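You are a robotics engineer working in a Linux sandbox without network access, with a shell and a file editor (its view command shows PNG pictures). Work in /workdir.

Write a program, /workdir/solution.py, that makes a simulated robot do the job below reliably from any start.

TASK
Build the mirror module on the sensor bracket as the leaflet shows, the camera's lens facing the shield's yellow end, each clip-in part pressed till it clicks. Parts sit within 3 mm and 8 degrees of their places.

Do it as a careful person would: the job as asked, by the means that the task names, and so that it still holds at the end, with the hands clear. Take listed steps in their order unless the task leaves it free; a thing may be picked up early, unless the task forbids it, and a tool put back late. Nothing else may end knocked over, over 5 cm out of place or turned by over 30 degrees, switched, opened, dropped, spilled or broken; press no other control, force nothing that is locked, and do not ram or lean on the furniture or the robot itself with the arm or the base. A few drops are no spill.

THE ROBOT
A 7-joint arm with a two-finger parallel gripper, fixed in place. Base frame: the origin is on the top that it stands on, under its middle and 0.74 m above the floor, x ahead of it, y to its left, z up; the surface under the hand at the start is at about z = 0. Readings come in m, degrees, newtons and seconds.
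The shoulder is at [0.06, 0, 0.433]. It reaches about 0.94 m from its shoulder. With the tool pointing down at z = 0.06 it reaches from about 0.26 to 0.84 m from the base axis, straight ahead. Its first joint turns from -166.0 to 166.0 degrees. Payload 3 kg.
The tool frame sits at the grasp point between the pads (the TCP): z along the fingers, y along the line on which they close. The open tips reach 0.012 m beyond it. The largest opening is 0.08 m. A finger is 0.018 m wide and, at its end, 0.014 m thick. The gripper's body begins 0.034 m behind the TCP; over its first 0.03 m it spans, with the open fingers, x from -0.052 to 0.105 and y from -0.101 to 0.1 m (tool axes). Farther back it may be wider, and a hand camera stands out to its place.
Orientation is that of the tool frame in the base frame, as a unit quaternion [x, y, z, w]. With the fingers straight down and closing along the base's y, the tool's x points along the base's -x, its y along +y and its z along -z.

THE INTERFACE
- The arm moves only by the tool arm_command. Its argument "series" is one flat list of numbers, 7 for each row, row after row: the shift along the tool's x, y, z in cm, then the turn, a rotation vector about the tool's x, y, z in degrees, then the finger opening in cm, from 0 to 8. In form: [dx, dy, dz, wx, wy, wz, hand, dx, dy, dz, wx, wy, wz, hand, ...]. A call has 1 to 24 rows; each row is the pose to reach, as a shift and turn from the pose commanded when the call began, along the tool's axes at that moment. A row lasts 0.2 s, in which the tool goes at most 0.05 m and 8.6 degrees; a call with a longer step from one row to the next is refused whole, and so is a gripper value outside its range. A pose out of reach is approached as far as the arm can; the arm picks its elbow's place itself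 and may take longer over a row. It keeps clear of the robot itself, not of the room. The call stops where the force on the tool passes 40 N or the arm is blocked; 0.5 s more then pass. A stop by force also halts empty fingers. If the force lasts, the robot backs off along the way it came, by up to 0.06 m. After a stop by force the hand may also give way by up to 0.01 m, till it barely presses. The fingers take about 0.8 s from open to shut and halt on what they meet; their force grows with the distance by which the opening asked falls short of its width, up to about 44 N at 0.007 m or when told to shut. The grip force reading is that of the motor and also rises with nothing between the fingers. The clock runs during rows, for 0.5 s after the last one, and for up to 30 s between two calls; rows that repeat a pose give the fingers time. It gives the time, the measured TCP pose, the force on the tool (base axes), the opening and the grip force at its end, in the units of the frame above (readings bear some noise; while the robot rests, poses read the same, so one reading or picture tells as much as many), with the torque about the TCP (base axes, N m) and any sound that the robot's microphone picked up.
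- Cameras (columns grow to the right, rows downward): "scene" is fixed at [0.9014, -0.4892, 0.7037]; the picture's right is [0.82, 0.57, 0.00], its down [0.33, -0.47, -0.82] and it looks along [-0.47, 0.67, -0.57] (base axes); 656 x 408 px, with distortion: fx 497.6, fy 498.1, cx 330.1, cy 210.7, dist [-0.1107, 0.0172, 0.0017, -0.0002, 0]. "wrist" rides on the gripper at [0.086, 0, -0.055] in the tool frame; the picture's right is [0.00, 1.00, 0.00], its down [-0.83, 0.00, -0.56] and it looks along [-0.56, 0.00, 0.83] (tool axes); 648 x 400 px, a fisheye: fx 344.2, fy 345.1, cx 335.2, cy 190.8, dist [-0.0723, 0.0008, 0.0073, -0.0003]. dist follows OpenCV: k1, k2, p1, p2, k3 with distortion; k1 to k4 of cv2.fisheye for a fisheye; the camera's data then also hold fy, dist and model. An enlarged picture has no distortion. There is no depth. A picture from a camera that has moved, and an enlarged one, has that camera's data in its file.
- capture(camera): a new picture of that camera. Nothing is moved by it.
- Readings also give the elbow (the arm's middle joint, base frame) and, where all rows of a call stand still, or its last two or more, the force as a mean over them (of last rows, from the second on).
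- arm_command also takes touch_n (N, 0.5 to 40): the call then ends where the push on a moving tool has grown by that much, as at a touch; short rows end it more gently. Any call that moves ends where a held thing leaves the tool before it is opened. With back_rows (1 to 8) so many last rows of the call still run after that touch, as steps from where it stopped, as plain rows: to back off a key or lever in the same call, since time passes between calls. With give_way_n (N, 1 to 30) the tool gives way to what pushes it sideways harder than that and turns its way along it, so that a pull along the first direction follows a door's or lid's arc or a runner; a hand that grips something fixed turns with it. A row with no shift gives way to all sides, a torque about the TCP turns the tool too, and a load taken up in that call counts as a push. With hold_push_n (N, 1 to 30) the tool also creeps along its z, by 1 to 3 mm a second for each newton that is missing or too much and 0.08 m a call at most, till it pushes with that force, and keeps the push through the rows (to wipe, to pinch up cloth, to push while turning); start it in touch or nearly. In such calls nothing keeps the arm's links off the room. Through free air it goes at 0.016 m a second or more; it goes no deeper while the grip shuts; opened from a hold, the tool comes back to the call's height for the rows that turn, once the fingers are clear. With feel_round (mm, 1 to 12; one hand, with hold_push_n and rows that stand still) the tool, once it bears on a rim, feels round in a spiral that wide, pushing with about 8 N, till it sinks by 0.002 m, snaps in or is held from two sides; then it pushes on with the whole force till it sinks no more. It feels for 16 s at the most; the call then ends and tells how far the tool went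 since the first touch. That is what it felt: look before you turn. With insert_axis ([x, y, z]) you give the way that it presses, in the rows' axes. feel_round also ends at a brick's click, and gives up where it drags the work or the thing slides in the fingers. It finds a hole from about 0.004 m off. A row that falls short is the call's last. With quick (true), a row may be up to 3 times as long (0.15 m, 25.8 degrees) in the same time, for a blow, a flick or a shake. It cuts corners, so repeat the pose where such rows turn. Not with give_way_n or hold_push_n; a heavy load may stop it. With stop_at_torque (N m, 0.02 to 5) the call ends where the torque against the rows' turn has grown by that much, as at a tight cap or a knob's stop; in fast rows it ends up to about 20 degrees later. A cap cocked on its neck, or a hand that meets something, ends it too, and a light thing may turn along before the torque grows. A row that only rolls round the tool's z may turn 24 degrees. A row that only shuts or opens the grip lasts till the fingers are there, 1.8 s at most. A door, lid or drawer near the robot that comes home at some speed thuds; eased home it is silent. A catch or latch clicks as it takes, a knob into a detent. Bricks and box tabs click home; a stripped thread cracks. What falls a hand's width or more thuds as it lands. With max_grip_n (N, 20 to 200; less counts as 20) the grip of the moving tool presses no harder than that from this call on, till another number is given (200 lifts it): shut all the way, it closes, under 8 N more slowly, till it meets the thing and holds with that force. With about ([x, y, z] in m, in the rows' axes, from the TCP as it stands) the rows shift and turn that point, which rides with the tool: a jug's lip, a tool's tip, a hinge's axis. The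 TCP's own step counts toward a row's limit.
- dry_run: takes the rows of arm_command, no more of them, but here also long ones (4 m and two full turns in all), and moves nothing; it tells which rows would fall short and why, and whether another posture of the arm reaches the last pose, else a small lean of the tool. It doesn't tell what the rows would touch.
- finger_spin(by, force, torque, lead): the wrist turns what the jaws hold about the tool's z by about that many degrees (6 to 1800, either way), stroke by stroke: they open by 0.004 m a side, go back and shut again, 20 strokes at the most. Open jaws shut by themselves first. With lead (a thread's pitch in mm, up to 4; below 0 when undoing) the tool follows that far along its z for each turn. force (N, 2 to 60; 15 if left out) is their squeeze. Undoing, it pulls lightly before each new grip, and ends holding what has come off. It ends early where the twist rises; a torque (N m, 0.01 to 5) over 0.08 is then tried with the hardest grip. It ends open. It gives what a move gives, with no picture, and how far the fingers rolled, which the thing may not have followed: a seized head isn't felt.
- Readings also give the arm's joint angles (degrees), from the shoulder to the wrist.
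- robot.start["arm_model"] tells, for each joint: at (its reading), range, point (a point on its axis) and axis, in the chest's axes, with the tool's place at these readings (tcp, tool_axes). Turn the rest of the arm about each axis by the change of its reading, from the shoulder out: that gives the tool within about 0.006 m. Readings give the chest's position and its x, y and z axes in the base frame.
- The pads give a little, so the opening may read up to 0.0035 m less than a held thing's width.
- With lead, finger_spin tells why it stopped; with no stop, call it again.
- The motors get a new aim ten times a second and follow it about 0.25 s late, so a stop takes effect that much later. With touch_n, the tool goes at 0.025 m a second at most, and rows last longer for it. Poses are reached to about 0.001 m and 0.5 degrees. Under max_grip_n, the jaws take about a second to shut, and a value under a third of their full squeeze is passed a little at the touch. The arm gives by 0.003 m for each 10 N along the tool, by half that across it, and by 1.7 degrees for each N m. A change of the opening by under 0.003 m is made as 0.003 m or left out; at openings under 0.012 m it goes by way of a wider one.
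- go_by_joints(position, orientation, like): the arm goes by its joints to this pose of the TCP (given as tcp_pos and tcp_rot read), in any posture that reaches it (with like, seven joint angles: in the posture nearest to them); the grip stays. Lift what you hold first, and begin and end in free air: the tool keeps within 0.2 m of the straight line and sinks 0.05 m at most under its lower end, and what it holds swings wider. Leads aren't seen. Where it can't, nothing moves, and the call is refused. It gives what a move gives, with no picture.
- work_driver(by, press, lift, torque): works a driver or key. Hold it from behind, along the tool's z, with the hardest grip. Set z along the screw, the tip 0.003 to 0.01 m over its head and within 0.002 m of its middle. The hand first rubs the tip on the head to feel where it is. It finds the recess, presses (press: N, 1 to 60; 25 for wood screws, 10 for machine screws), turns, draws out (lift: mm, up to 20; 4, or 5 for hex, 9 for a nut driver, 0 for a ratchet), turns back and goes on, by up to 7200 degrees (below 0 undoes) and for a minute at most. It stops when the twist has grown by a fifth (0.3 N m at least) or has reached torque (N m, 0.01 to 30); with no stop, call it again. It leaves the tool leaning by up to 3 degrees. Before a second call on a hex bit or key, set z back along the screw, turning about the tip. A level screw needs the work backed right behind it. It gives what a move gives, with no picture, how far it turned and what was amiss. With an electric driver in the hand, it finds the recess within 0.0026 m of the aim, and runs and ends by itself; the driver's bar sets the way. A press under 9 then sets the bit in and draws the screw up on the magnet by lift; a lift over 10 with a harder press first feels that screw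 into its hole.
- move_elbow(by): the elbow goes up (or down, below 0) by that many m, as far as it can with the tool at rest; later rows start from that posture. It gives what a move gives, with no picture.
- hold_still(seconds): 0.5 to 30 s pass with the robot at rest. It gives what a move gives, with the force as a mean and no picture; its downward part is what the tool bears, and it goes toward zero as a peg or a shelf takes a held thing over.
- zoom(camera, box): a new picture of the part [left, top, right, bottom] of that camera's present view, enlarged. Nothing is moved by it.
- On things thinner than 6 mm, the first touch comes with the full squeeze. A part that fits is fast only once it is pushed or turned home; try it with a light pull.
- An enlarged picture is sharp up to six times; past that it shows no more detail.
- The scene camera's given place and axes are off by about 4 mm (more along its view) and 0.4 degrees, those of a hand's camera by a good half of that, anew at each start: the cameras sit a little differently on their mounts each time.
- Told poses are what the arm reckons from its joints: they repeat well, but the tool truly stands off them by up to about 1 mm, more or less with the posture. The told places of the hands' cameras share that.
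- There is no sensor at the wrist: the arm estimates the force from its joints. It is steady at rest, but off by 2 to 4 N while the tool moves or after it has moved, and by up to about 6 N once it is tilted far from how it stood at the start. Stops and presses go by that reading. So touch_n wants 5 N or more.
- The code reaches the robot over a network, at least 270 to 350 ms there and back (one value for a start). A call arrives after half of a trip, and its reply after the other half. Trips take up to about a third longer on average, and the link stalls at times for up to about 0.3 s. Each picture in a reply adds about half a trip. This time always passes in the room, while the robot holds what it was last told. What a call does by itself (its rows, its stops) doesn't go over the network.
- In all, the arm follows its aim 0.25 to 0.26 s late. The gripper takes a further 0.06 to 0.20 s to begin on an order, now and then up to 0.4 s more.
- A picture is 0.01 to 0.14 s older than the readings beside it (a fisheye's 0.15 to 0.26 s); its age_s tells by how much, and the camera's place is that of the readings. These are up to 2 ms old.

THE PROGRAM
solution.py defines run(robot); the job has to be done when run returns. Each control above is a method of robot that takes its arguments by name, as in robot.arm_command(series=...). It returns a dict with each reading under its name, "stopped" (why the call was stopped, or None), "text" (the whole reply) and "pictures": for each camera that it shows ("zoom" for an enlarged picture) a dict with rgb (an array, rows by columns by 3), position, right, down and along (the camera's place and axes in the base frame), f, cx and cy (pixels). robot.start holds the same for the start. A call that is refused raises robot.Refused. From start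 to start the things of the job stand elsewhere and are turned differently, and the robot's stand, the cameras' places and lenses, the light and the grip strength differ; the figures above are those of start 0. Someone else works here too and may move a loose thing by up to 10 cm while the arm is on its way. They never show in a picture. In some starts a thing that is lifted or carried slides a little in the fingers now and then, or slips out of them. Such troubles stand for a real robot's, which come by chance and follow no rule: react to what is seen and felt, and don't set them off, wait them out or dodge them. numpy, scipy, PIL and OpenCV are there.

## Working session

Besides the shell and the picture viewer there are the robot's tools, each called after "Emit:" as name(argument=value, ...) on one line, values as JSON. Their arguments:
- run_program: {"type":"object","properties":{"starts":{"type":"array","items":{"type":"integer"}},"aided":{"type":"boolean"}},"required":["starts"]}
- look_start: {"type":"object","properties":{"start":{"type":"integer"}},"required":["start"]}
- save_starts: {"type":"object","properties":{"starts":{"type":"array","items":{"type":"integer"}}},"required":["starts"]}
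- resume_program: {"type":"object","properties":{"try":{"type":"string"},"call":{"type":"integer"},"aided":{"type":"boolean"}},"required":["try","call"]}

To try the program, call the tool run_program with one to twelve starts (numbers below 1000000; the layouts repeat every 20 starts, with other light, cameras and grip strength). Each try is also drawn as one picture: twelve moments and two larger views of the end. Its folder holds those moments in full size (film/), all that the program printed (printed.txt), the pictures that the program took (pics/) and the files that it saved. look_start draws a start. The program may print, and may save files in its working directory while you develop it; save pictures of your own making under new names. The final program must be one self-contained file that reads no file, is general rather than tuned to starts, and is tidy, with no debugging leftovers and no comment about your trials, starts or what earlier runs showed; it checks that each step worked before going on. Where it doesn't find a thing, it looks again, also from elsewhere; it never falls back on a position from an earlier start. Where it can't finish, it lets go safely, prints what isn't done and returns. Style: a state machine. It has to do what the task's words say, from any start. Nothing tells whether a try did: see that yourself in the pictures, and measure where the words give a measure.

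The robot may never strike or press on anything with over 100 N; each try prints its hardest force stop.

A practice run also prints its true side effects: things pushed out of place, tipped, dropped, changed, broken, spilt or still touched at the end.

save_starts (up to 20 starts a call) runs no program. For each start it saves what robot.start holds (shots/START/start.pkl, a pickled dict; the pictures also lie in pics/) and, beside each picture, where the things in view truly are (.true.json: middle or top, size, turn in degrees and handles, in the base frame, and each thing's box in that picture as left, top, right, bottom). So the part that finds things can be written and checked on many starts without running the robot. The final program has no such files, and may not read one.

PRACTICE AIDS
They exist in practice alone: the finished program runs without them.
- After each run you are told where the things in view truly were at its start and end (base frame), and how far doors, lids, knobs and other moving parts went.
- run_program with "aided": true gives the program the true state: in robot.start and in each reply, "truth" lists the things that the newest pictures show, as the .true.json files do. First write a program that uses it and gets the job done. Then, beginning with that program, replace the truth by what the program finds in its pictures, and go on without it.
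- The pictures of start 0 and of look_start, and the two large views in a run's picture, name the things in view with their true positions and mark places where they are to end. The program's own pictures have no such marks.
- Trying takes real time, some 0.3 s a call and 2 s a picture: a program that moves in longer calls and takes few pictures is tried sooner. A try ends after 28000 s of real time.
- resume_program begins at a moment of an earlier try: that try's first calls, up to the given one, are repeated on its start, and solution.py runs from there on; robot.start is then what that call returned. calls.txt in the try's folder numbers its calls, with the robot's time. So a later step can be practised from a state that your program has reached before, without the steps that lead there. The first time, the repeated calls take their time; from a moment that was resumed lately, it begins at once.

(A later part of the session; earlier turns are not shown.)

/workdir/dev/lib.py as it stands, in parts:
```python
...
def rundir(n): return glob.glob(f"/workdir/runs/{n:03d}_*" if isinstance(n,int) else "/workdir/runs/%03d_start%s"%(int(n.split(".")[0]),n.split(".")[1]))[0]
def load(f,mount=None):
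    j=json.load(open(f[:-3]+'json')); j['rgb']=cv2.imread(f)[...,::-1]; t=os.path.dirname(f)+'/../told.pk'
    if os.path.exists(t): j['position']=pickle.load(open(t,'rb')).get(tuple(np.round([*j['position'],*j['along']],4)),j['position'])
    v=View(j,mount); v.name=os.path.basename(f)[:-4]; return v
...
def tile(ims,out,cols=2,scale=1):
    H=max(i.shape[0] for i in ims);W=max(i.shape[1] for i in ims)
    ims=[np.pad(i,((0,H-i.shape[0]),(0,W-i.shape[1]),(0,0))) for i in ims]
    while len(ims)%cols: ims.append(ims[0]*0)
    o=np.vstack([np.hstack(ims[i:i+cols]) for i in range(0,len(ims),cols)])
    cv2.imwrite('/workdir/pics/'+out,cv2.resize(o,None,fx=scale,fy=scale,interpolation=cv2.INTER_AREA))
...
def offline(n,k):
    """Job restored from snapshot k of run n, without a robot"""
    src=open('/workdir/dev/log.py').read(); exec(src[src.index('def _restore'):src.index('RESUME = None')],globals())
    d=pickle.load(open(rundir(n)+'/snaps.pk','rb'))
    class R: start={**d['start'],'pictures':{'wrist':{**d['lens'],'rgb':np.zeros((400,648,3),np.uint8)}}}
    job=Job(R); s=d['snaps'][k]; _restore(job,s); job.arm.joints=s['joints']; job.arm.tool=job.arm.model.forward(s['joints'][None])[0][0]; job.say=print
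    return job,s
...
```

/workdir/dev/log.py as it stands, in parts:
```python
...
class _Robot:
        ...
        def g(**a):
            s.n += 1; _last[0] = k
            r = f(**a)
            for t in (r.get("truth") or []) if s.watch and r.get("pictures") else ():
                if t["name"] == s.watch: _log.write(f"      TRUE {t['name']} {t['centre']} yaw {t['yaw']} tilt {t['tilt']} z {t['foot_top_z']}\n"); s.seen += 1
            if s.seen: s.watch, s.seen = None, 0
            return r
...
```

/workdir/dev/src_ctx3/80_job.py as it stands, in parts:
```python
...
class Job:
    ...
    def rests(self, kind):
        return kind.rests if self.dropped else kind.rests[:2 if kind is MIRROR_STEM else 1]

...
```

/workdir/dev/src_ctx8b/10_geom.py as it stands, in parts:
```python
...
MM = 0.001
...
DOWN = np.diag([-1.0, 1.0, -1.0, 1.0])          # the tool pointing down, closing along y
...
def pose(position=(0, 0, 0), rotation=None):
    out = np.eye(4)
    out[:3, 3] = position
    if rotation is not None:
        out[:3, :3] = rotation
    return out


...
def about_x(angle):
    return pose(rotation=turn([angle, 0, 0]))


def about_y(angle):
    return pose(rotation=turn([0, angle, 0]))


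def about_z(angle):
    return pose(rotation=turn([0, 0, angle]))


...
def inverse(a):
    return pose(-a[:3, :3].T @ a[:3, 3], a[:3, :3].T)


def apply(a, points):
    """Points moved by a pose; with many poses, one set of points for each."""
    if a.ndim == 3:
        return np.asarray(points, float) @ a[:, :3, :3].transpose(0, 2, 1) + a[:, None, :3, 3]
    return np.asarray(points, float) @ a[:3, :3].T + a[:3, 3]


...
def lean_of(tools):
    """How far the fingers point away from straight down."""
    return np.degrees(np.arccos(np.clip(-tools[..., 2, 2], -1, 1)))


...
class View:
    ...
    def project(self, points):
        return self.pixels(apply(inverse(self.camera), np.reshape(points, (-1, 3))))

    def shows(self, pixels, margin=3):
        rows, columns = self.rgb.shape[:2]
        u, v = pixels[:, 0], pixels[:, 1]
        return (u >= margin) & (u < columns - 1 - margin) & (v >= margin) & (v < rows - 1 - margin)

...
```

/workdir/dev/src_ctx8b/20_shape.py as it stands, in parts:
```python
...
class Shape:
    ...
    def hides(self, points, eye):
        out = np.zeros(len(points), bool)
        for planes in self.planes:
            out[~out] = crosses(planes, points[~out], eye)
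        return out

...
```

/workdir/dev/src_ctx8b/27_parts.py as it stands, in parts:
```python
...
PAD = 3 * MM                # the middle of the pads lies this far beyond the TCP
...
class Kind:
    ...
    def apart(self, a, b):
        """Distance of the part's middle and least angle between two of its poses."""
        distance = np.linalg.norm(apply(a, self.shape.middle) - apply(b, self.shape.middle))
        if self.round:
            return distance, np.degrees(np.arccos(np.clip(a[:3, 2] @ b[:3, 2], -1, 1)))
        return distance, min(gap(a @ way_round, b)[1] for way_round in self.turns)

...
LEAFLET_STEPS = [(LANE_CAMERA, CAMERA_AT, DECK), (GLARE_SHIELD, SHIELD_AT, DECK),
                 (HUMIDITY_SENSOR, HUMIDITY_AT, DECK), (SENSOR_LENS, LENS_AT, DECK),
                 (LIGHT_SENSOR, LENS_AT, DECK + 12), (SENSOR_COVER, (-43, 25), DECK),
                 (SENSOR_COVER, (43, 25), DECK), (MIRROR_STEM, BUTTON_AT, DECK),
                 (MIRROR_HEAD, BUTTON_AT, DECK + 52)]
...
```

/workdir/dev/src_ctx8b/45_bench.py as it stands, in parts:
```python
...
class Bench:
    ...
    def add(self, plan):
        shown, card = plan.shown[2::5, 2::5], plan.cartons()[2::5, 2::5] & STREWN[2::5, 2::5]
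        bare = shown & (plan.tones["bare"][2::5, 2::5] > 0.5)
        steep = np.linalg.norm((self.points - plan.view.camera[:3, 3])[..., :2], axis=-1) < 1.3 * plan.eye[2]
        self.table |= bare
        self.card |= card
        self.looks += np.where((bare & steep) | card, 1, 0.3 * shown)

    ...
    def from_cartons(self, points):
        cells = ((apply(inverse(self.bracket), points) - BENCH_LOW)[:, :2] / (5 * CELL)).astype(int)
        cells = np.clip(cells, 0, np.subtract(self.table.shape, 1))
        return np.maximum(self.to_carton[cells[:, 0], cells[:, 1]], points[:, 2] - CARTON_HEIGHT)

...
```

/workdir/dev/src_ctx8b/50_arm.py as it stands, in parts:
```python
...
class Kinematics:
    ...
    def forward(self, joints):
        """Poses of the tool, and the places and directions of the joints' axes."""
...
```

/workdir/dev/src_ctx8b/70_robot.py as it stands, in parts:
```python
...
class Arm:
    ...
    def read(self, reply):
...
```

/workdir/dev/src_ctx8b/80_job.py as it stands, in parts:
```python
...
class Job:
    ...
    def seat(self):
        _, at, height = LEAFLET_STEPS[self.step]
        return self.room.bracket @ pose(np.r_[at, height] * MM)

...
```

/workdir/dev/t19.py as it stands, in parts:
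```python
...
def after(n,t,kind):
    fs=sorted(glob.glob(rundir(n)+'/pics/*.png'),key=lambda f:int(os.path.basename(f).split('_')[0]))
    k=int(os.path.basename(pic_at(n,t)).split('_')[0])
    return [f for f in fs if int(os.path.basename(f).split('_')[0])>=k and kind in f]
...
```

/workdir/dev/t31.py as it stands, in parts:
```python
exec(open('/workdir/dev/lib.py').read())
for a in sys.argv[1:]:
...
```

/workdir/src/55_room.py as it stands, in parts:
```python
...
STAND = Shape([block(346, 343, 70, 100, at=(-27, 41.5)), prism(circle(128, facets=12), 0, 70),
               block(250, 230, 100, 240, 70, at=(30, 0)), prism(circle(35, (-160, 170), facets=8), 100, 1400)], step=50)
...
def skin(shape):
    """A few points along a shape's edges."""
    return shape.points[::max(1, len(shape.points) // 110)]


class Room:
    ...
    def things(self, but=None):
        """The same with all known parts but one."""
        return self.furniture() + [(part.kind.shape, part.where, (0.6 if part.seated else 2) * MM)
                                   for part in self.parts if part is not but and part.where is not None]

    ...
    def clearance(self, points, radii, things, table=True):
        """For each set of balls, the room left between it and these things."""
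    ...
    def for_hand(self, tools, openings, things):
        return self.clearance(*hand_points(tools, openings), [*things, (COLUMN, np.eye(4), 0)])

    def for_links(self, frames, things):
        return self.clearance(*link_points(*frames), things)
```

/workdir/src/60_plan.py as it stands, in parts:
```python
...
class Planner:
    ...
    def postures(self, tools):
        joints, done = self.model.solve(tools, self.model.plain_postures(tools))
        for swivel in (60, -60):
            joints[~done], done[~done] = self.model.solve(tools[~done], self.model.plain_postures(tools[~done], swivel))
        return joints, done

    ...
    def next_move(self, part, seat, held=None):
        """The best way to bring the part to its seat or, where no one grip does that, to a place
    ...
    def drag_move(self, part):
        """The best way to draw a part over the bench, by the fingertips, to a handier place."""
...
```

```bash
cd /workdir; cat > dev/t42.py <<'E'
exec(open('/workdir/dev/lib.py').read())
import time
job,s=offline("37.93",8)
part=[p for p in job.parts if p.kind is LEAFLET_STEPS[job.step][0]][0]
job.room.floor=1.5*MM
for xy in [(0.112,0.106),(0.13,0.1),(0.14,0.06),(0.15,0.0),(0.12,-0.1),(0.10,0.16),(0.08,0.17)]:
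    part.where=pose((*xy,0))@about_z(0)@part.kind.rests[0]
    t=time.time(); m=job.planner.next_move(part, job.seat()); how='grip'
    if m is None: m=job.planner.drag_move(part); how='drag'
    print(xy, how, m and (round(m.cost,1), round(lean_of(m.pick.tool)), (m.put.where-m.pick.where)[:2,3], m.pick.joints), round(time.time()-t,1))
ims=[]
P=np.array([[0.112,0.106,0.008]])
for f in sorted(glob.glob(rundir("37.93")+'/pics/*.png')):
    if 'scene' in f or int(os.path.basename(f).split('_')[0])<26: continue
    v=load(f); loc=apply(inverse(v.camera),P)
    if loc[0,2]<0.5*np.linalg.norm(loc): continue
    px=v.project(P)
    if v.shows(px)[0] and not STAND.hides(v.camera[None,:3,3],P[0])[0]:
        u,w=px[0].astype(int); r=int(0.07*v.focal[0]/np.linalg.norm(loc))
        im=np.pad(v.rgb[...,::-1],((r,r),(r,r),(0,0)))[w:w+2*r,u:u+2*r]
        im=cv2.resize(im,(240,240),interpolation=cv2.INTER_CUBIC); cv2.putText(im,v.name,(2,12),0,0.45,(0,0,255),1); ims.append(im)
print(len(ims)); tile(ims[:24],'u93.png',6)
E
OMP_NUM_THREADS=1 python3 dev/t42.py
```

```text
(0.112, 0.106) drag None 1.9
(0.13, 0.1) drag (np.float64(4.1), 57, array([0.05 , 0.087]), array([ 22.735,  33.738,   0.449, 150.845,  15.824,  52.358,  13.17 ])) 1.8
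(0.14, 0.06) drag None 1.7
(0.15, 0.0) drag None 1.6
(0.12, -0.1) drag None 1.6
(0.1, 0.16) drag None 1.7
(0.08, 0.17) drag None 1.7
22
```

View /workdir/pics/u93.png

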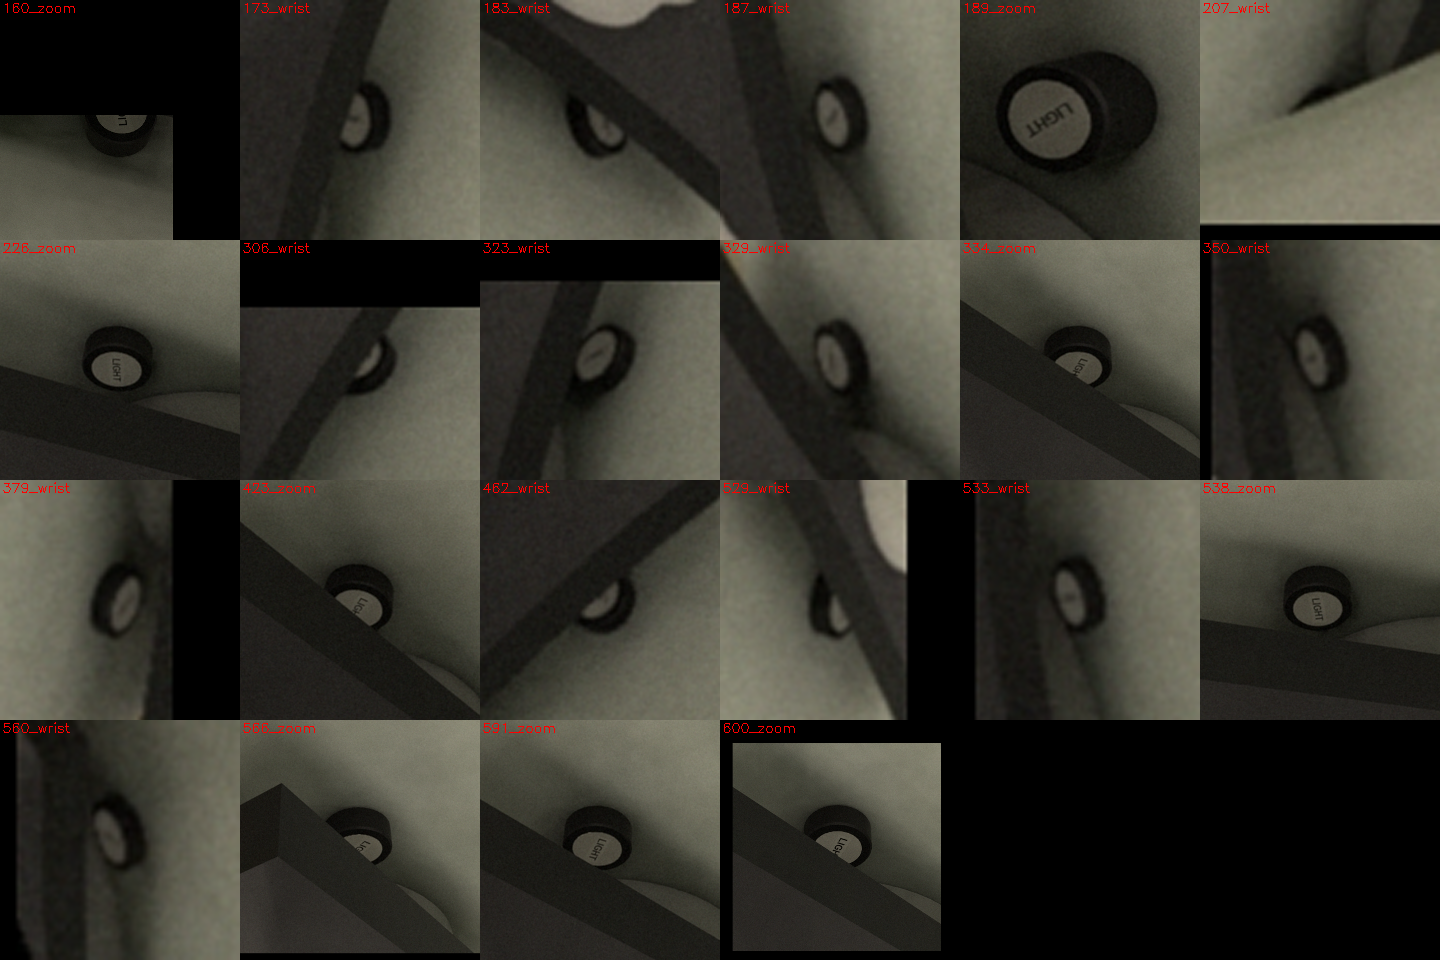

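```bash
cd /workdir
cat dev/log.py; cat src/27_parts.py
```

```text
import traceback as _tb, pickle as _pk, os as _os
_log = open("log.txt", "w")
_read = Arm.read
def _read2(self, reply):
    self.t = reply["t"]
    for l in reply["text"].splitlines():
        if l.startswith(("out of", "stopped")) and "changed by as much" not in l or l.startswith("heard") and (LOUD or l.count("snap") != l.count(",") + 1):
            _log.write(f"      [{self.t:.0f}] {l[:170]}\n")
    before = getattr(self, "tool", None)
    out = _read(self, reply)
    if before is not None and _last[0] == "hold_still" and gap(before, self.tool)[0] > 0.0015: _log.write(f"      [{self.t:.0f}] settled {_last[0]} {gap(before, self.tool)[0] * 1000:.1f}\n")
    return out
_last = [None]; LOUD = False
Arm.read = _read2
def _say(self, text):
    _log.write(f"{self.arm.t:4.0f} {text}\n"); _log.flush()
Job.say = _say
np.set_printoptions(precision=2, suppress=True, linewidth=170)
class _Robot:
    def __init__(s, r): s.watch, s.seen = None, 0; s.r, s.n, s.start, s.Refused = r, 0, r.start, r.Refused
    def __getattr__(s, k):
        f = getattr(s.r, k)
        def g(**a):
            s.n += 1; _last[0] = k
            r = f(**a)
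            for t in (r.get("truth") or []) if s.watch and r.get("pictures") else ():
                if t["name"] == s.watch: _log.write(f"      TRUE {t['name']} {t['centre']} yaw {t['yaw']} tilt {t['tilt']} z {t['foot_top_z']}\n"); s.seen += 1
            if s.seen: s.watch, s.seen = None, 0
            return r
        return g
_snaps = []
def _snap(job, tag, **more):
    b = job.room.bench
    _snaps.append(dict(tag=tag, call=job.robot.n, t=job.arm.t, step=job.step, bracket=job.room.bracket, leaflet=job.room.leaflet, floor=job.room.floor,
        parts=[(p.where, p.seated) for p in job.parts], fallen=[p.fallen for p in job.parts], mount=job.eyes.mount, place=job.eyes.place, joints=job.arm.joints, opening=job.arm.opening,
        bench=b and (np.packbits(b.table), np.packbits(b.card), b.to_carton.astype(np.float16)), in_hand=job.in_hand, refused=list(job.planner.refused),
        cartons=[(c.high-c.low,w) for c,w in job.room.cartons], part=job.part and job.parts.index(job.part), **more))
    _pk.dump(dict(start={k: v for k, v in job.robot.start.items() if k not in ("pictures", "truth")}, lens={k: v for k, v in job.robot.start["pictures"]["wrist"].items() if k != "rgb"}, snaps=_snaps), open("snaps.pk", "wb"))
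_choose, _travel = Job.choose, Job.travel
def _choose2(self):
    _snap(self, "choose"); self.say(f"-- snap {len(_snaps) - 1} call {self.robot.n}")
    return _choose(self)
def _travel2(self, goal):
    ok = _travel(self, goal)
    if not ok: _snap(self, "travel", goal=goal); self.say(f"   NO ROUTE snap {len(_snaps) - 1}")
    return ok
Job.choose, Job.travel = _choose2, _travel2
_lost = Job.lost
def _lost2(self):
    _snap(self, "lost")
    self.say(f"  in B frame {apply(inverse(self.room.bracket), self.arm.tool[:3, 3])} from {gap(self.arm.tool, self.move.pick.tool)[0] if self.move.pick else -1:.3f} to {gap(self.arm.tool, self.move.put.tool)[0]:.3f} call {self.robot.n}")
    return _lost(self)
Job.lost = _lost2
_examine = Job.examine
def _examine2(self, part, middle, radius):
    self.robot.watch, self.robot.seen = part.kind.name, 0; _snap(self, "examine", middle=middle, radius=radius, which=self.parts.index(part)); self.say(f"  -- examine snap {len(_snaps) - 1} call {self.robot.n}")
    return _examine(self, part, middle, radius)
Job.examine = _examine2
_on_hand, _told = Eyes.on_hand, {}
def _on_hand2(self, picture):
    v = _on_hand(self, picture); _told[tuple(np.round([*picture["position"], *picture["along"]], 4))] = v.told[:3, 3]; _pk.dump(_told, open("told.pk", "wb"))
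    return v
Eyes.on_hand = _on_hand2
def _restore(job, s):
    job.step, job.room.bracket, job.room.leaflet, job.room.floor = s["step"], s["bracket"], s["leaflet"], s["floor"]
    for p, (w, seated) in zip(job.parts, s["parts"]): p.where, p.seated = w, seated
    job.eyes.mount, job.eyes.place, job.arm.opening, job.in_hand = s["mount"], s["place"], s["opening"], s["in_hand"]
    for p, f in zip(job.parts, s.get("fallen", ())): p.fallen, p.share = f, 1
    job.planner.refused = list(s["refused"]); job.part = None if s["part"] is None else job.parts[s["part"]]
    if s["bench"]:
        b = job.room.bench = Bench(s["bracket"])
        b.table, b.card = (np.unpackbits(a)[:b.table.size].reshape(b.table.shape) > 0 for a in s["bench"][:2]); job.room.cartons = [(Shape([block(*d[:2]/MM, 0, d[2]/MM)], step=10), w) for d, w in s.get('cartons', ())]; b.outline_cartons(job.room.shapes())
RESUME = None
def run(robot):
    robot = _Robot(robot)
    if RESUME:
        d = RESUME_DATA; robot.start = {**d["start"], **robot.start, "pictures": {"wrist": {**d["lens"], "rgb": np.zeros((400, 648, 3), np.uint8)}}}
    job = Job(robot)
    if RESUME:
        _restore(job, d["snap"]); robot.n = d["snap"]["call"]; job.find_bracket = job.choose
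    try:
        job.run()
    except Exception:
        _log.write(_tb.format_exc()); print(_tb.format_exc().splitlines()[-1])
    print("step", job.step)
    _log.flush()


# ------------------------------------------------------------------------------------ the parts

SURE = 0.5                  # share of a drawing's edges that a picture must bear out
HELD = 0.4                  # the same for a part between the fingers or in its seat
PLAIN = 0.62                # the share that leaves no doubt
PAD = 3 * MM                # the middle of the pads lies this far beyond the TCP
X, Y = about_z(-90), np.eye(4)          # frames whose y is the line along which the jaws close


def upright(height):
    """The same for closing on a part's foot and top."""
    return pose((0, 0, height / 2 * MM)) @ about_x(90)


class Grips(namedtuple("Grips", "tools widths spans costs")):
    """Poses of the tool in a part's frame, each with the part's width between the pads, the width
    that the fingers have to pass, and a cost."""

    @classmethod
    def listed(cls, rows):
        return cls(*map(np.array, zip(*rows)))

    @classmethod
    def of(cls, shape, pinches):
        """`pinches` are (frame, width, {place along the face: cost}, {height: cost})."""
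        found = []
        for frame, width, places, heights in pinches:
            span = max(width * MM, np.ptp(apply(inverse(frame), shape.hull)[:, 1]))
            for (along, cost), (height, more) in itertools.product(places.items(), heights.items()):
                pads = frame @ pose((-along * MM, 0, height * MM))
                for pitch, side in itertools.product(np.arange(0, 360, 6), (0, 180)):
                    tool = pads @ about_y(pitch) @ about_z(side) @ DOWN @ pose((0, 0, -PAD))
                    found.append((tool, width * MM, span, cost + more))
        return cls.listed(found)


class Kind:
    """What the leaflet and the drawings tell of a part.  `turns` is the number of ways round that
    it fits, `depth` how far it sinks into its seat and `lever` how far off its middle it may be
    pressed.  It comes upright or in one of the `lying` ways; to be turned over it may also be put
    in the `tumbled` ways and held by `spare` pinches."""

    def __init__(self, name, shape, tone, turns, depth, pinches, spare, tumbled=(), lying=(), clicks=True, lever=20):
        self.name, self.shape, self.tone, self.clicks = name, shape, tone, clicks
        self.turns = [about_z(360 * k / turns) for k in range(turns)]
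        self.round = turns > 4
        self.depth, self.lever = depth * MM, lever * MM
        self.grips = Grips.of(shape, pinches)
        self.pinches = pinches + [(frame, width, off_middle(places), off_middle(heights))
                                  for frame, width, places, heights in spare]
        self.rests = [self.resting(rotation) for rotation in (np.eye(4), *lying)]
        self.all_rests = self.rests + [self.resting(rotation) for rotation in tumbled]
        self.radius = np.linalg.norm((shape.hull - shape.middle)[:, :2], axis=1).max()

    @cached_property
    def all_grips(self):
        return Grips.of(self.shape, self.pinches)

    def resting(self, rotation):
        """The part turned like this and set down, its middle over the origin."""
        middle = apply(rotation, self.shape.middle)
        return pose((-middle[0], -middle[1], -apply(rotation, self.shape.hull)[:, 2].min())) @ rotation

    def at_rest(self, where):
        """The pose, of those in which the part comes, that is all but the same as this one; or None."""
        for rest, way_round in itertools.product(self.rests, self.turns):
            turned = where @ way_round @ inverse(rest)
            exact = pose(turned[:3, 3] * [1, 1, 0]) @ about_z(yaw_of(turned)) @ rest
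            if self.alike(exact, where, 2 * MM, 4):
                return exact
        return None

    def askew(self, tools):
        """Which of these poses of the tool hold the part too far off its middle to press it home."""
        return np.linalg.norm(apply(tools, [[0, 0, PAD]])[..., 0, :2], axis=-1) > self.lever

    def apart(self, a, b):
        """Distance of the part's middle and least angle between two of its poses."""
        distance = np.linalg.norm(apply(a, self.shape.middle) - apply(b, self.shape.middle))
        if self.round:
            return distance, np.degrees(np.arccos(np.clip(a[:3, 2] @ b[:3, 2], -1, 1)))
        return distance, min(gap(a @ way_round, b)[1] for way_round in self.turns)

    def alike(self, a, b, distance, angle):
        return np.all(np.less(self.apart(a, b), (distance, angle)))


def both_ways(costs):
    return {sign * along: cost for along, cost in costs.items() for sign in (1, -1)}


def off_middle(places):
    """Costs of some places for a spare pinch: the nearer to an edge, the higher."""
    return {place: 1.5 + 2 * abs(place - np.mean(places)) / max(np.ptp(places), 1) for place in places}


ON_SIDE, ON_END, FACE_DOWN = about_y(90), about_x(90), about_x(180)

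LANE_CAMERA = Kind(
    "lane camera", CAMERA, "grey", 1, 7,
    [(X, 36, {0: 0, 10: 1.5, -10: 1.5}, {12: 0, 18: 0.1, 21: 0.8}), (pose((0, 4 * MM, 0)), 50, {0: 4}, {15: 0})],
    [(X, 36, (-16, 0, 16), (4, 11, 18)), (upright(23.9), 23.9, (-12, 0, 12), (-6, 4, 14))],
    [ON_END, FACE_DOWN, ON_SIDE, about_y(-90)])
GLARE_SHIELD = Kind(
    "glare shield", SHIELD, "dark", 1, 5,
    [(X, 36, {3: 0, 8: 0.8}, {12: 0, 16: 0.1, 19: 0.9}), (Y, 32, {0: 2}, {11: 0, 15: 0.5})],
    [(X, 36, (-11, -3, 4, 12), (3, 8, 13)), (Y, 32, (-13, 0, 13), (3, 8, 14))],
    [ON_END, about_x(-90), about_x(165.4), ON_SIDE, about_y(-90)])
HUMIDITY_SENSOR = Kind(
    "humidity sensor", HUMIDITY, "blue", 2, 6,
    [(way, width, {0: cost}, {11: 0, 14: 0.1, 17.7: 0.3, 19.5: 1.2})
     for way, width, cost in ((Y, 18, 0), (X, 28, 0.4))],
    [(X, 28, (-6, 0, 6), (2.4, 8.5, 14.6)), (Y, 18, (-8, 0, 8), (2.4, 8.5, 14.6)),
     (upright(17), 17, (-8, 0, 8), (-5, 0, 5))],
    [ON_END, ON_SIDE, FACE_DOWN])
SENSOR_LENS = Kind(
    "sensor lens", LENS, "orange", 24, 18,
    [(X, 32, {0: 0}, {11.2: 0, 14.6: 0.8})],
    [(X, 32, (-4, 0, 4), (6, 11.2, 14.6)), (upright(12), 12, (0,), (-10, 0, 10))],
    [ON_END], clicks=False)
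LIGHT_SENSOR = Kind(
    "light sensor", LIGHT, "dark", 24, 6,
    [(X, 40, {0: 0}, {11.2: 0, 14.6: 0.4, 17.5: 2})],
    [(X, 40, (-4, 0, 4), (1.4, 8, 14.6)), (upright(16), 16, (0,), (-13, 0, 13))],
    [ON_END, FACE_DOWN])
SENSOR_COVER = Kind(
    "sensor cover", COVER, "dark", 2, 7,
    [(X, 56, both_ways({0: 0, 15: 1, 35: 3, 52: 5}), {20: 0.2, 27: 0, 31: 0.5})],
    [(X, 56, (-54, -20, 20, 54), (7, 18)), (upright(36), 36, (-20, 20), (-54, 0, 54))],
    [ON_END, ON_SIDE, FACE_DOWN])
MIRROR_STEM = Kind(
    "mirror stem", STEM, "dark", 2, 11,
    [(X, 18, both_ways({0: 0, 4: 0.5, 9: 2}), {33: 0}), (Y, 16, {0: 0.2}, {33: 0}),
     (X, 26, {0: 1}, {50: 0}), (Y, 21.2, {0: 1}, {50: 0}),
     (X, 33.6, both_ways({0: 2, 5: 2.5}), {8: 0}), (upright(61), 61, {0: 3}, both_ways({0: 0, 4: 0.5, 7: 1.5}))],
    [(Y, 25.6, (-10, 0, 10), (6,))],
    lying=[about_x(93), about_y(95)])
MIRROR_HEAD = Kind(
    "mirror head", HEAD, "dark", 2, 9,
    [(Y, 56, both_ways({0: 0, 25: 1, 55: 3, 78: 5}), {16: 0, 20: 0.4})],
    [(Y, 56, (-86, -30, 30, 86), (10, 16)), (upright(26), 26, (-88, -30, 30, 88), (-16, 16))],
    [ON_SIDE, ON_END, FACE_DOWN], lever=6)

LEAFLET_STEPS = [(LANE_CAMERA, CAMERA_AT, DECK), (GLARE_SHIELD, SHIELD_AT, DECK),
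                 (HUMIDITY_SENSOR, HUMIDITY_AT, DECK), (SENSOR_LENS, LENS_AT, DECK),
                 (LIGHT_SENSOR, LENS_AT, DECK + 12), (SENSOR_COVER, (-43, 25), DECK),
                 (SENSOR_COVER, (43, 25), DECK), (MIRROR_STEM, BUTTON_AT, DECK),
                 (MIRROR_HEAD, BUTTON_AT, DECK + 52)]


class Part:
    """One of the loose things.  `where` is None while its place isn't known; a part counts as
    `fallen` from when it is lost till it is seen to lie on the bench in the way that it came.
    `share` tells how well a picture has borne its place out."""

    def __init__(self, kind):
        self.kind, self.where, self.seated, self.fallen, self.share = kind, None, False, False, 0

    def to_beat(self):
        """The share that a fit needs to give this part a new place."""
        return SURE if self.where is None else self.share + 0.03

    def covers(self, point):
        """Whether the part is thought to lie at this point."""
        if self.where is None:
            return False
        return self.kind.shape.distance(apply(inverse(self.where), [point]), np.zeros(1), 1.0)[0] < 3 * MM
```

```bash
cd /workdir; cat > dev/t43.py <<'E'
# displacements of loose parts between snapshots that the arm did not cause
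exec(open('/workdir/dev/lib.py').read())
n=0
for d in sorted(glob.glob('runs/03[1-9]_*'))+sorted(glob.glob('runs/04*_*')):
    if not os.path.exists(d+'/snaps.pk'): continue
    n+=1
    S=[s for s in pickle.load(open(d+'/snaps.pk','rb'))['snaps']]
    last={}; held=set()
    for s in S:
        if s['tag'] in('held','lost') or s['in_hand'] is not None: held.add(s['part'])
        for k,(w,seated) in enumerate(s['parts']):
            if w is None or seated or s['tag']!='choose': continue
            kind=LEAFLET_STEPS[k][0]; m=apply(w,kind.shape.middle)
            if k in last and k not in held and np.linalg.norm(m-last[k][0])>0.015:
                print(d[5:], kind.name, 'step',s['step'], f't {s["t"]:.0f}', last[k][0][:2], (m-last[k][0])[:2], f'{np.linalg.norm(m-last[k][0])*1000:.0f} mm', f'turn {kind.apart(w,last[k][1])[1]:.0f}')
            last[k]=(m,w)
print(n)
E
OMP_NUM_THREADS=1 python3 dev/t43.py
```

```text
031_start40 sensor cover step 6 t 431 [0.025 0.381] [ 0.037 -0.   ] 37 mm turn 0
031_start44 glare shield step 1 t 158 [0.333 0.078] [-0.06 -0.02] 63 mm turn 5
031_start44 sensor cover step 1 t 158 [ 0.255 -0.047] [-0.033  0.157] 160 mm turn 63
031_start44 sensor cover step 1 t 158 [0.232 0.114] [ 0.023 -0.161] 162 mm turn 63
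031_start45 sensor cover step 5 t 316 [0.053 0.413] [ 0.012 -0.085] 86 mm turn 4
031_start46 mirror head step 8 t 608 [0.831 0.289] [-0.087 -0.023] 90 mm turn 0
031_start49 sensor lens step 3 t 251 [0.618 0.266] [-0.03  -0.042] 52 mm turn 0
031_start49 sensor cover step 6 t 447 [0.167 0.214] [0.044 0.084] 95 mm turn 0
032_start49 sensor cover step 6 t 413 [0.168 0.214] [0.044 0.082] 93 mm turn 0
032_start50 sensor cover step 6 t 521 [0.029 0.32 ] [0.028 0.028] 40 mm turn 0
032_start53 sensor cover step 6 t 517 [0.785 0.398] [-0.005 -0.029] 30 mm turn 0
032_start55 glare shield step 1 t 209 [ 0.643 -0.343] [ 0.033 -0.057] 66 mm turn 0
032_start55 sensor cover step 6 t 499 [ 0.838 -0.28 ] [-0.098  0.026] 101 mm turn 0
032_start55 mirror stem step 7 t 622 [-0.042 -0.169] [ 0.026 -0.096] 100 mm turn 0
032_start56 glare shield step 1 t 277 [0.373 0.226] [-0.073  0.046] 86 mm turn 0
032_start57 sensor cover step 6 t 403 [0.758 0.485] [-0.087 -0.051] 101 mm turn 0
034_start60 sensor cover step 6 t 438 [0.024 0.38 ] [ 0.04 -0.  ] 40 mm turn 1
034_start65 mirror head step 7 t 486 [0.661 0.265] [0.034 0.06 ] 69 mm turn 6
034_start66 mirror head step 8 t 630 [0.83  0.289] [-0.093 -0.025] 96 mm turn 2
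035_start69 sensor cover step 6 t 389 [0.167 0.215] [0.047 0.081] 94 mm turn 1
035_start70 sensor cover step 6 t 399 [0.028 0.32 ] [0.034 0.02 ] 40 mm turn 0
035_start70 mirror head step 8 t 748 [0.705 0.172] [ 0.052 -0.002] 52 mm turn 3
035_start74 glare shield step 1 t 466 [ 0.343 -0.267] [ 0.067 -0.018] 69 mm turn 1
035_start74 glare shield step 1 t 496 [ 0.409 -0.284] [0.038 0.011] 40 mm turn 0
035_start74 mirror stem step 7 t 898 [ 0.342 -0.253] [ 0.021 -0.357] 358 mm turn 105
035_start75 sensor cover step 6 t 430 [ 0.838 -0.28 ] [-0.096  0.025] 99 mm turn 0
035_start75 mirror stem step 7 t 559 [-0.042 -0.169] [ 0.026 -0.097] 100 mm turn 0
035_start77 sensor cover step 6 t 412 [0.759 0.484] [-0.087 -0.05 ] 100 mm turn 0
036_start80 sensor cover step 6 t 639 [0.025 0.38 ] [ 0.04  -0.001] 40 mm turn 0
036_start81 humidity sensor step 2 t 193 [ 0.529 -0.406] [0.016 0.093] 94 mm turn 1
036_start86 lane camera step 0 t 96 [0.303 0.021] [-0.057 -0.016] 60 mm turn 3
036_start86 mirror head step 8 t 606 [0.829 0.289] [-0.097 -0.026] 101 mm turn 1
036_start89 sensor cover step 5 t 376 [0.055 0.362] [0.046 0.034] 57 mm turn 3
036_start89 sensor cover step 6 t 462 [0.167 0.215] [0.047 0.083] 96 mm turn 0
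037_start82 humidity sensor step 2 t 229 [ 0.78  -0.102] [-0.072 -0.07 ] 101 mm turn 0
037_start90 sensor cover step 6 t 395 [0.029 0.32 ] [0.034 0.02 ] 39 mm turn 0
037_start95 sensor cover step 6 t 422 [ 0.839 -0.279] [-0.097  0.026] 100 mm turn 0
037_start95 mirror stem step 7 t 544 [-0.041 -0.168] [ 0.025 -0.093] 96 mm turn 1
037_start97 sensor cover step 6 t 492 [0.757 0.484] [-0.087 -0.05 ] 100 mm turn 1
037_start99 lane camera step 0 t 89 [0.48  0.091] [-0.05 -0.02] 53 mm turn 4
65
```

```bash
cd /workdir; cat > dev/t44.py <<'E'
# Monte Carlo: a part is moved 50..100 mm; is there a plan?
exec(open('/workdir/dev/lib.py').read())
import time
half=int(sys.argv[1]); N=int(sys.argv[2]); out=[]
runs={}
for d in sorted(glob.glob('runs/03[4-7]_*')):
    s=int(d.split('start')[1]); 
    if s not in (74,93): runs[s%20]=f"{int(d[5:8])}.{s}"
for lay in sorted(runs)[half::2]:
    job,s=offline(runs[lay],0); rng=np.random.default_rng(lay); job.room.floor=1.5*MM
    for step,(kind,_,_) in enumerate(LEAFLET_STEPS):
        job.step=step; part=job.parts[step]; home=part.where; n=0
        for _ in range(N*5):
            a=rng.uniform(0,2*np.pi); r=rng.uniform(0.05,0.1)
            w=pose((r*np.cos(a),r*np.sin(a),0))@home
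            pts=apply(w,skin(kind.shape))
            if job.room.clearance(pts[None],0,job.room.things(but=part),False)[0]<0.005: continue
            if job.room.bench.from_cartons(pts).min()<0.0: continue
            if apply(inverse(job.room.bracket),pts)[:,1].min()<-0.33: continue
            part.where=w; m=job.planner.next_move(part,job.seat()); how='grip'
            if m is None: m=job.planner.drag_move(part); how='drag' if m else 'NONE'
            out.append((lay,step,w,how))
            if how=='NONE': print(lay,kind.name,home[:2,3],'>',w[:2,3],'B',apply(inverse(job.room.bracket),w[:3,3])[:2],f'reach {np.linalg.norm((w[:3,3]-job.arm.model.shoulder)[:2]):.2f}',flush=True)
            n+=1
            if n==N: break
        part.where,part.seated=job.seat(),True
pickle.dump((runs,out),open(f'/tmp/mc{half}.pk','wb')); print(Counter(o[3] for o in out))
E
(OMP_NUM_THREADS=1 timeout 3000 python3 dev/t44.py 0 5 > /tmp/mc0.txt 2>&1 &  OMP_NUM_THREADS=1 timeout 3000 python3 dev/t44.py 1 5 > /tmp/mc1.txt 2>&1; wait); cat /tmp/mc0.txt /tmp/mc1.txt
```

```text
2 humidity sensor [ 0.78  -0.102] > [ 0.808 -0.012] B [0.243 0.285] reach 0.75
4 mirror stem [ 0.631 -0.549] > [ 0.707 -0.599] B [ 0.483 -0.2  ] reach 0.88
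4 mirror stem [ 0.631 -0.549] > [ 0.667 -0.622] B [ 0.471 -0.245] reach 0.87
6 sensor lens [0.849 0.133] > [0.933 0.136] B [ 0.493 -0.139] reach 0.88
10 mirror stem [0.873 0.14 ] > [0.952 0.162] B [ 0.511 -0.112] reach 0.91
10 mirror stem [0.873 0.14 ] > [0.924 0.144] B [ 0.484 -0.13 ] reach 0.88
Counter({'grip': 407, 'drag': 34, 'NONE': 6})
3 humidity sensor [0.871 0.113] > [0.908 0.192] B [ 0.469 -0.083] reach 0.87
13 sensor cover [0.784 0.397] > [0.868 0.42 ] B [-0.451  0.041] reach 0.91
15 sensor cover [ 0.839 -0.279] > [ 0.881 -0.352] B [-0.42   0.079] reach 0.89
15 sensor cover [ 0.839 -0.279] > [ 0.889 -0.335] B [-0.428  0.062] reach 0.89
15 mirror stem [-0.072 -0.161] > [-0.136 -0.197] B [ 0.595 -0.08 ] reach 0.28
15 mirror stem [-0.072 -0.161] > [-0.127 -0.198] B [ 0.586 -0.079] reach 0.27
17 sensor cover [0.757 0.484] > [0.835 0.489] B [-0.377 -0.03 ] reach 0.92
17 sensor cover [0.757 0.484] > [0.758 0.579] B [-0.385 -0.149] reach 0.91
19 light sensor [0.871 0.13 ] > [0.933 0.186] B [ 0.494 -0.089] reach 0.89
19 light sensor [0.871 0.13 ] > [0.948 0.105] B [ 0.509 -0.17 ] reach 0.89
Counter({'grip': 402, 'drag': 29, 'NONE': 10})
```

```bash
cd /workdir; grep -v -E "press \[|  seat |survey|^ *[0-9]+ *$|-- snap|-- examine" runs/037_start96/log.txt | cut -c1-170 | sed -n 1,110p
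```

```text
   8 bracket 0.54
   8 leaflet 0.64 [0.55 0.02] -99
  14   view 0.78 [ 0.28 -0.04]
  22   view 0.74 [ 0.27 -0.04]
  30   view 0.70 [ 0.28 -0.04]
  30 calibrated 0.73 [275.15 -39.71] -90.03 [-0.76  0.53 -1.41] [ 0.15 -0.01  0.22]
  35    lane camera=0.13 glare shield=0.14 light sensor=0.81 mirror stem=0.20
  35    sensor lens=0.88
  35    lane camera=0.64 glare shield=0.20 mirror stem=0.27
  35    glare shield=0.15 mirror stem=0.18
  35    glare shield=0.18 humidity sensor=0.83 mirror stem=0.70
  35    glare shield=0.18 mirror stem=0.70
  35    glare shield=0.15
  64    glare shield=0.93
  64    sensor cover=0.95 mirror head=0.25
  64    sensor cover=0.93 mirror head=0.23
  73    mirror head=0.24
  88    mirror head=0.80
 112 == lane camera: cost 7.8 w 36 lean 18 > 18 seat False tilt 0 > 0
 122   look [0.81, 0.81, 0.19, 0.56, 0.21] 0.81
 122     moved [-0.34  0.13  0.44] 0.2
 131   grasp off [ 0.24 -0.15 -0.35] width 35.3
      [133] stopped in row 4: the held thing left the tool; the commanded pose is now the measured one
 133   in B frame [-0.16  0.01  0.09] from 0.068 to 0.263 call 64
 133   LOST at [0.28 0.12 0.09] stopped in row 4: the held thing left the tool; the commanded pose is now the measured one
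 142    leads [(0.3, array([ 0.28, -0.04]), 0.14), (np.float64(0.26), array([0.27, 0.13]), np.float64(0.03)), (np.float64(0.46), array([0.3 , 0.58]), np.float64(0.085))]
 162   examine lane camera [0.27 0.13 0.  ] r 0.03 views 3 share 0.90 [0.27 0.13 0.01] tilt 0
 162 == lane camera: cost 8.9 w 36 lean 6 > 6 seat False tilt 0 > 0
 172   look [0.8, 0.8, 0.17, 0.54, 0.21] 0.80
 172     moved [-0.08 -0.41  0.46] 0.0
 181   grasp off [-0.16 -0.68  0.13] width 35.3
      [190] heard: thud
      [190] stopped: the held thing left the tool; the commanded pose is now the measured one
 190    NO ROUTE snap 4
 190   in B frame [0.23 0.2  0.39] from 0.579 to 0.370 call 91
 190   LOST at [ 0.48 -0.27  0.39] the held thing left the tool; the commanded pose is now the measured one
 198    leads [(0.3, array([ 0.28, -0.04]), 0.14), (np.float64(0.33), array([ 0.55, -0.23]), np.float64(0.032)), (np.float64(0.41), array([ 0.1 , -0.11]), np.float64(0.03
 215   examine lane camera [ 0.28 -0.04  0.  ] r 0.14 views 3 share 0.37 [ 0.13 -0.01  0.07] tilt 140
 245   examine lane camera [ 0.55 -0.23  0.  ] r 0.03 views 3 share 0.74 [ 0.54 -0.23  0.02] tilt 90
 245 == lane camera: cost 19.2 w 24 lean 36 > 36 seat False tilt 90 > 90
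 280   look [0.59, 0.59] 0.59
 280     moved [ 0.16  0.51 -0.34] 0.4
 289   grasp off [-0.22  0.24 -0.29] width 21.5
 308   in hand 0.78 [0.3  1.01 0.8 ] [0.46 1.74 0.25] snap 9
 311   replan None
 356   in hand 0.78 [ 0.34  0.02 -0.9 ] [ 0.08 -1.67 -0.08] snap 10
 360   set down [ 0.56 -0.12  0.18] [1.5 1.1 0.2]
 380   examine lane camera [ 0.48 -0.28  0.02] r 0.03 views 3 share 0.67 [ 0.47 -0.3   0.02] tilt 90
 380 == lane camera: cost 27.4 w 24 lean 0 > 0 seat False tilt 90 > 90
 400   look [0.65, 0.65] 0.65
 400     moved [-0.05 -0.55 -0.39] 0.2
 409   grasp off [ 0.7  -0.15  0.83] width 21.5
 425   in hand 0.75 [-0.59 -0.79 -0.74] [-0.1   0.22  0.2 ] snap 13
 430   set down [0.16 0.03 0.25] [0.2 0.2 1.9]
 451   examine lane camera [ 0.48 -0.28  0.02] r 0.03 views 3 share 0.66 [ 0.48 -0.28  0.02] tilt 90
 451 == lane camera: cost 22.4 w 24 lean 30 > 48 seat False tilt 90 > 90
 467   look [0.03, 0.02] 0.03
 475    leads [(0.3, array([ 0.28, -0.04]), 0.14), (np.float64(0.09), array([ 0.45, -0.36]), np.float64(0.051)), (np.float64(0.45), array([ 0.11, -0.01]), np.float64(0.10
 490   examine lane camera [ 0.45 -0.36  0.  ] r 0.05 views 3 share 0.66 [ 0.46 -0.35  0.02] tilt 90
 490 == lane camera: cost 22.9 w 24 lean 24 > 54 seat False tilt 90 > 90
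 506   look [0.65, 0.65] 0.65
 506     moved [-0.2  -0.07 -0.27] 0.1
 514   grasp off [-0.31 -0.05  0.32] width 21.5
 528   in hand 0.66 [ 0.04 -0.74 -0.2 ] [0.19 0.19 0.01] snap 18
 532   set down [-0.72 -1.21  0.07] [ 2.9 -1.7  1.8]
 551   examine lane camera [ 0.48 -0.28  0.03] r 0.03 views 3 share 0.69 [ 0.47 -0.29  0.03] tilt 90
 551 == lane camera: cost 14.9 w 24 lean 0 > 0 seat False tilt 90 > 90
 567   look [0.64, 0.64] 0.64
 567     moved [ 0.04  0.14 -0.35] 0.1
 576   grasp off [-0.3   0.3  -0.33] width 21.5
 586   in hand 0.79 [0.49 0.98 0.14] [0.3  0.29 0.3 ] snap 21
 590   set down [ 0.39 -0.56  0.36] [-0.4 -0.3 -0.1]
 611   examine lane camera [ 0.48 -0.28  0.02] r 0.03 views 3 share 0.69 [ 0.48 -0.28  0.03] tilt 90
 611 == lane camera: cost 9.5 w 36 lean 48 > 42 seat True tilt 90 > 0
 635   look [0.66, 0.66] 0.66
 635     moved [-0.45 -0.5  -0.05] 0.1
 644   grasp off [-0.34 -0.17  0.13] width 35.3
 661   in hand 0.82 [ 0.24  0.08 -0.59] [ 0.05 -2.83 -0.06] snap 24
 667   over [-0.34  0.06  8.69] [-0.14  0.09 -0.23]
 678   check 0.71 [0.18 0.03 0.25] [-0.35  0.07 -0.01]
 678 == glare shield: cost 1.8 w 36 lean 0 > 0 seat True tilt 0 > 0
 684   look [0.65, 0.65, 0.15, 0.41, 0.14] 0.84
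 684     moved [-0.49  0.48  0.97] 0.0
 694   grasp off [0.12 0.4  0.07] width 35.3
      [699] stopped: the held thing left the tool; the commanded pose is now the measured one
 699    NO ROUTE snap 26
 699   in B frame [-0.08  0.08  0.11] from 0.208 to 0.078 call 291
 699   LOST at [0.35 0.04 0.11] the held thing left the tool; the commanded pose is now the measured one
 708    leads [(0.3, array([ 0.28, -0.04]), 0.14), (np.float64(0.06), array([0.36, 0.1 ]), np.float64(0.03))]
 728   examine glare shield [0.36 0.1  0.  ] r 0.03 views 3 share 0.92 [0.36 0.1  0.01] tilt 0
 728 == glare shield: cost 2.0 w 36 lean 0 > 0 seat True tilt 0 > 0
 737   look [0.73, 0.73, 0.15, 0.33, 0.14] 0.73
 737     moved [-0.05 -0.17  0.81] 0.1
 746   grasp off [ 0.08 -0.58 -0.09] width 35.3
 756   in hand 0.79 [-0.05  0.09 -0.5 ] [-0.3  -0.74  0.07] snap 30
 761   over [ 0.16 -0.2   6.43] [-0.08  0.25  0.34]
 773   check 0.59 [-0.17  0.03  0.19] [ 0.48  0.15 -0.18]
 773 == humidity sensor: cost 5.2 w 28 lean 18 > 18 seat True tilt 0 > 0
 781   look [0.88, 0.88, 0.29, 0.88, 0.29] 0.88
 781     moved [-0.67 -0.19  0.36] 0.0
 789   grasp off [-0.41  0.07  0.35] width 27.1
 802   in hand 0.85 [1.04 0.17 0.56] [ 0.    0.14 -0.1 ] snap 32
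 807   over [ 0.06 -0.21  7.31] [ 0.27 -0.14 -0.3 ]
 816   check 0.92 [ 0.21 -0.03  0.37] [ 0.45  0.11 -0.3 ]
 816 == sensor lens: cost 2.6 w 32 lean 6 > 6 seat True tilt 0 > 0
 826   look [0.82, 0.82] 0.82
 826     moved [-0.3  -0.39  0.32] 0.0
 834   grasp off [-0.99  0.4   0.51] width 29.4
 843   in hand 0.85 [ 1.1   0.13 -0.77] [-0.08  0.05  0.08] snap 34
 849   over [ 0.37  0.03 19.01] [-0.01 -0.14 -0.03]
```

```bash
cd /workdir; awk '$1>=190 && $1<=330 || /\[29/' runs/037_start97/log.txt | grep -v -E "survey|^ *[0-9]+ *$|-- examine" | cut -c1-190 | head -70
```

```text
 195   grasp off [-0.05 -0.15 -0.39] width 17.0
 204   in B frame [ 0.04 -0.01  0.06] from 0.143 to 0.021 call 103
 204   LOST at [0.55 0.18 0.06] stopped in row 5: the held thing left the tool; the commanded pose is now the measured one
 213    leads [(0.3, array([0.59, 0.2 ]), 0.14)]
 231   examine humidity sensor [0.59 0.2  0.  ] r 0.14 views 3 share 0.41 [0.56 0.18 0.03] tilt 88
 257   examine humidity sensor [0.56 0.18 0.03] r 0.02 views 3 share 0.87 [0.55 0.18 0.03] tilt 0
 257 -- snap 8 call 129
 257 == humidity sensor: cost 1.1 w 18 lean 0 > 0 seat True tilt 0 > 0
 266   look [0.96, 0.96] 0.96
 266     moved [-0.21  0.05  0.24] 0.1
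 274   grasp off [-0.21 -0.17  0.28] width 17.0
 282   in hand 0.84 [0.29 0.24 1.47] [-0.06  0.22 -0.01] snap 9
 282   seat 0.67 [-0.12 -0.11  0.3 ] [0.01 0.05 0.06]
 288   over [-0.68  0.23  6.94] [ 0.13  0.13 -0.08]
 289   press [0.52 0.23 3.94] [-0.2  0.7  0.5] 0
 291   press [0.42 0.13 3.84] [-4.6 -1.1 10.7] 0
 293   press [0.42 0.03 3.74] [-6.7 -2.  15.8] 0
      [295] stopped in row 5: the force on the tool passed its limit at 40 N (the readings are from after the stop); the commanded pose is now the measured one
 295   press [ 0.12 -0.07  0.14] [-0.9 -0.1  2.4] 1
 301   seat 0.78 [-0.14 -0.22  0.28] [-0.02 -0.03  0.03]
 301   check 0.94 [-0.07 -0.02  0.31] [ 0.05 -0.01 -0.08]
 301 -- snap 10 call 152
 301 == sensor lens: cost 1.5 w 32 lean 0 > 0 seat True tilt 0 > 0
 308   look [0.82, 0.82] 0.82
 308     moved [ 0.13 -0.64  0.35] 0.0
 316   grasp off [ 0.51  0.18 -0.05] width 29.2
 326   in hand 0.91 [-0.33  0.03 -0.1 ] [-0.68  0.38 -0.03] snap 11
 326   seat 0.77 [-0.2  -0.1   0.22] [ 0.13  0.12 -0.01]
```

```bash
cd /workdir; cat > dev/t45.py <<'E'
exec(open('/workdir/dev/lib.py').read())
job,s=offline("37.93",8)
part=[p for p in job.parts if p.kind is LEAFLET_STEPS[job.step][0]][0]
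job.room.floor=1.5*MM; room=job.room; P=job.planner
part.where=pose((0.112,0.106,0))@part.kind.rests[0]
others=room.things(but=part)
T=[];I=[]
for yaw,pitch,roll in itertools.product(range(0,360,6),range(-68,69,3),(0,-6,6,-12,12,-24,24)):
    tool=about_z(yaw)@DOWN@about_x(roll)@about_y(pitch); T.append(tool@pose(np.sign(tool[2,:3].round(3))*[9,14,12]*MM)); I.append((yaw,pitch,roll))
T=np.array(T);I=np.array(I)
for off in (0,0.006,0.012,0.016):
    tools=pose((0.112+off,0.106,0.016+0.0005))@T
    c=room.for_hand(tools,0,others); ok=np.flatnonzero(c>-0.006)
    j,done=P.postures(tools[ok]); l=room.for_links(P.model.forward(j),others); g=ok[done&(l>0)]
    print('drag',off,'hand ok',(c>0).sum(),len(ok),'reach',done.sum(),len(g), [(I[k].tolist(),round(c[k]*1000,1)) for k in g[np.argsort(-c[g])][:3]])
for back in (0,4,8,12):
  for h in (8,11,14):
    T2=np.array([about_z(y)@DOWN@about_y(p) for y in range(0,360,6) for p in range(-68,69,3)]); I2=[(y,p) for y in range(0,360,6) for p in range(-68,69,3)]
    tools=pose((0.112,0.106,h*MM))@T2@pose((0,0,-PAD-back*MM))
    c=room.for_hand(tools,0.049,others); ok=np.flatnonzero(c>-0.008)
    if len(ok)==0: print('grip',back,h,'none',c.max()); continue
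    j,done=P.postures(tools[ok]); l=room.for_links(P.model.forward(j),others); g=ok[done&(l>0)]
    print('grip',back,h,(c>0).sum(),len(g), [(I2[k],round(c[k]*1000,1)) for k in g[np.argsort(-c[g])][:3]])
E
OMP_NUM_THREADS=1 python3 dev/t45.py
```

```text
drag 0 hand ok 0 7 reach 7 7 [([18, 67, 6], np.float64(-4.9)), ([6, 67, 12], np.float64(-5.2)), ([18, 67, 12], np.float64(-5.2))]
drag 0.006 hand ok 0 22 reach 22 22 [([18, 64, 12], np.float64(-1.6)), ([12, 64, 12], np.float64(-1.6)), ([6, 64, 12], np.float64(-2.1))]
drag 0.012 hand ok 0 39 reach 39 39 [([0, 64, 12], np.float64(-1.6)), ([6, 64, 12], np.float64(-1.6)), ([18, 64, 12], np.float64(-1.6))]
drag 0.016 hand ok 4 61 reach 61 61 [([18, 61, 12], np.float64(1.1)), ([12, 61, 12], np.float64(1.0)), ([6, 61, 12], np.float64(0.9))]
grip 0 8 none -0.015357256948931317
grip 0 11 none -0.01459917308631745
grip 0 14 none -0.012973932439796535
grip 4 8 none -0.013826487675620525
grip 4 11 none -0.012659934605332102
grip 4 14 none -0.013402413674034743
grip 8 8 none -0.013720696124346753
grip 8 11 none -0.012823869199149707
grip 8 14 none -0.011648929086878434
grip 12 8 none -0.011781457643361411
grip 12 11 none -0.009706701738170032
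grip 12 14 none -0.009706701738170032
```

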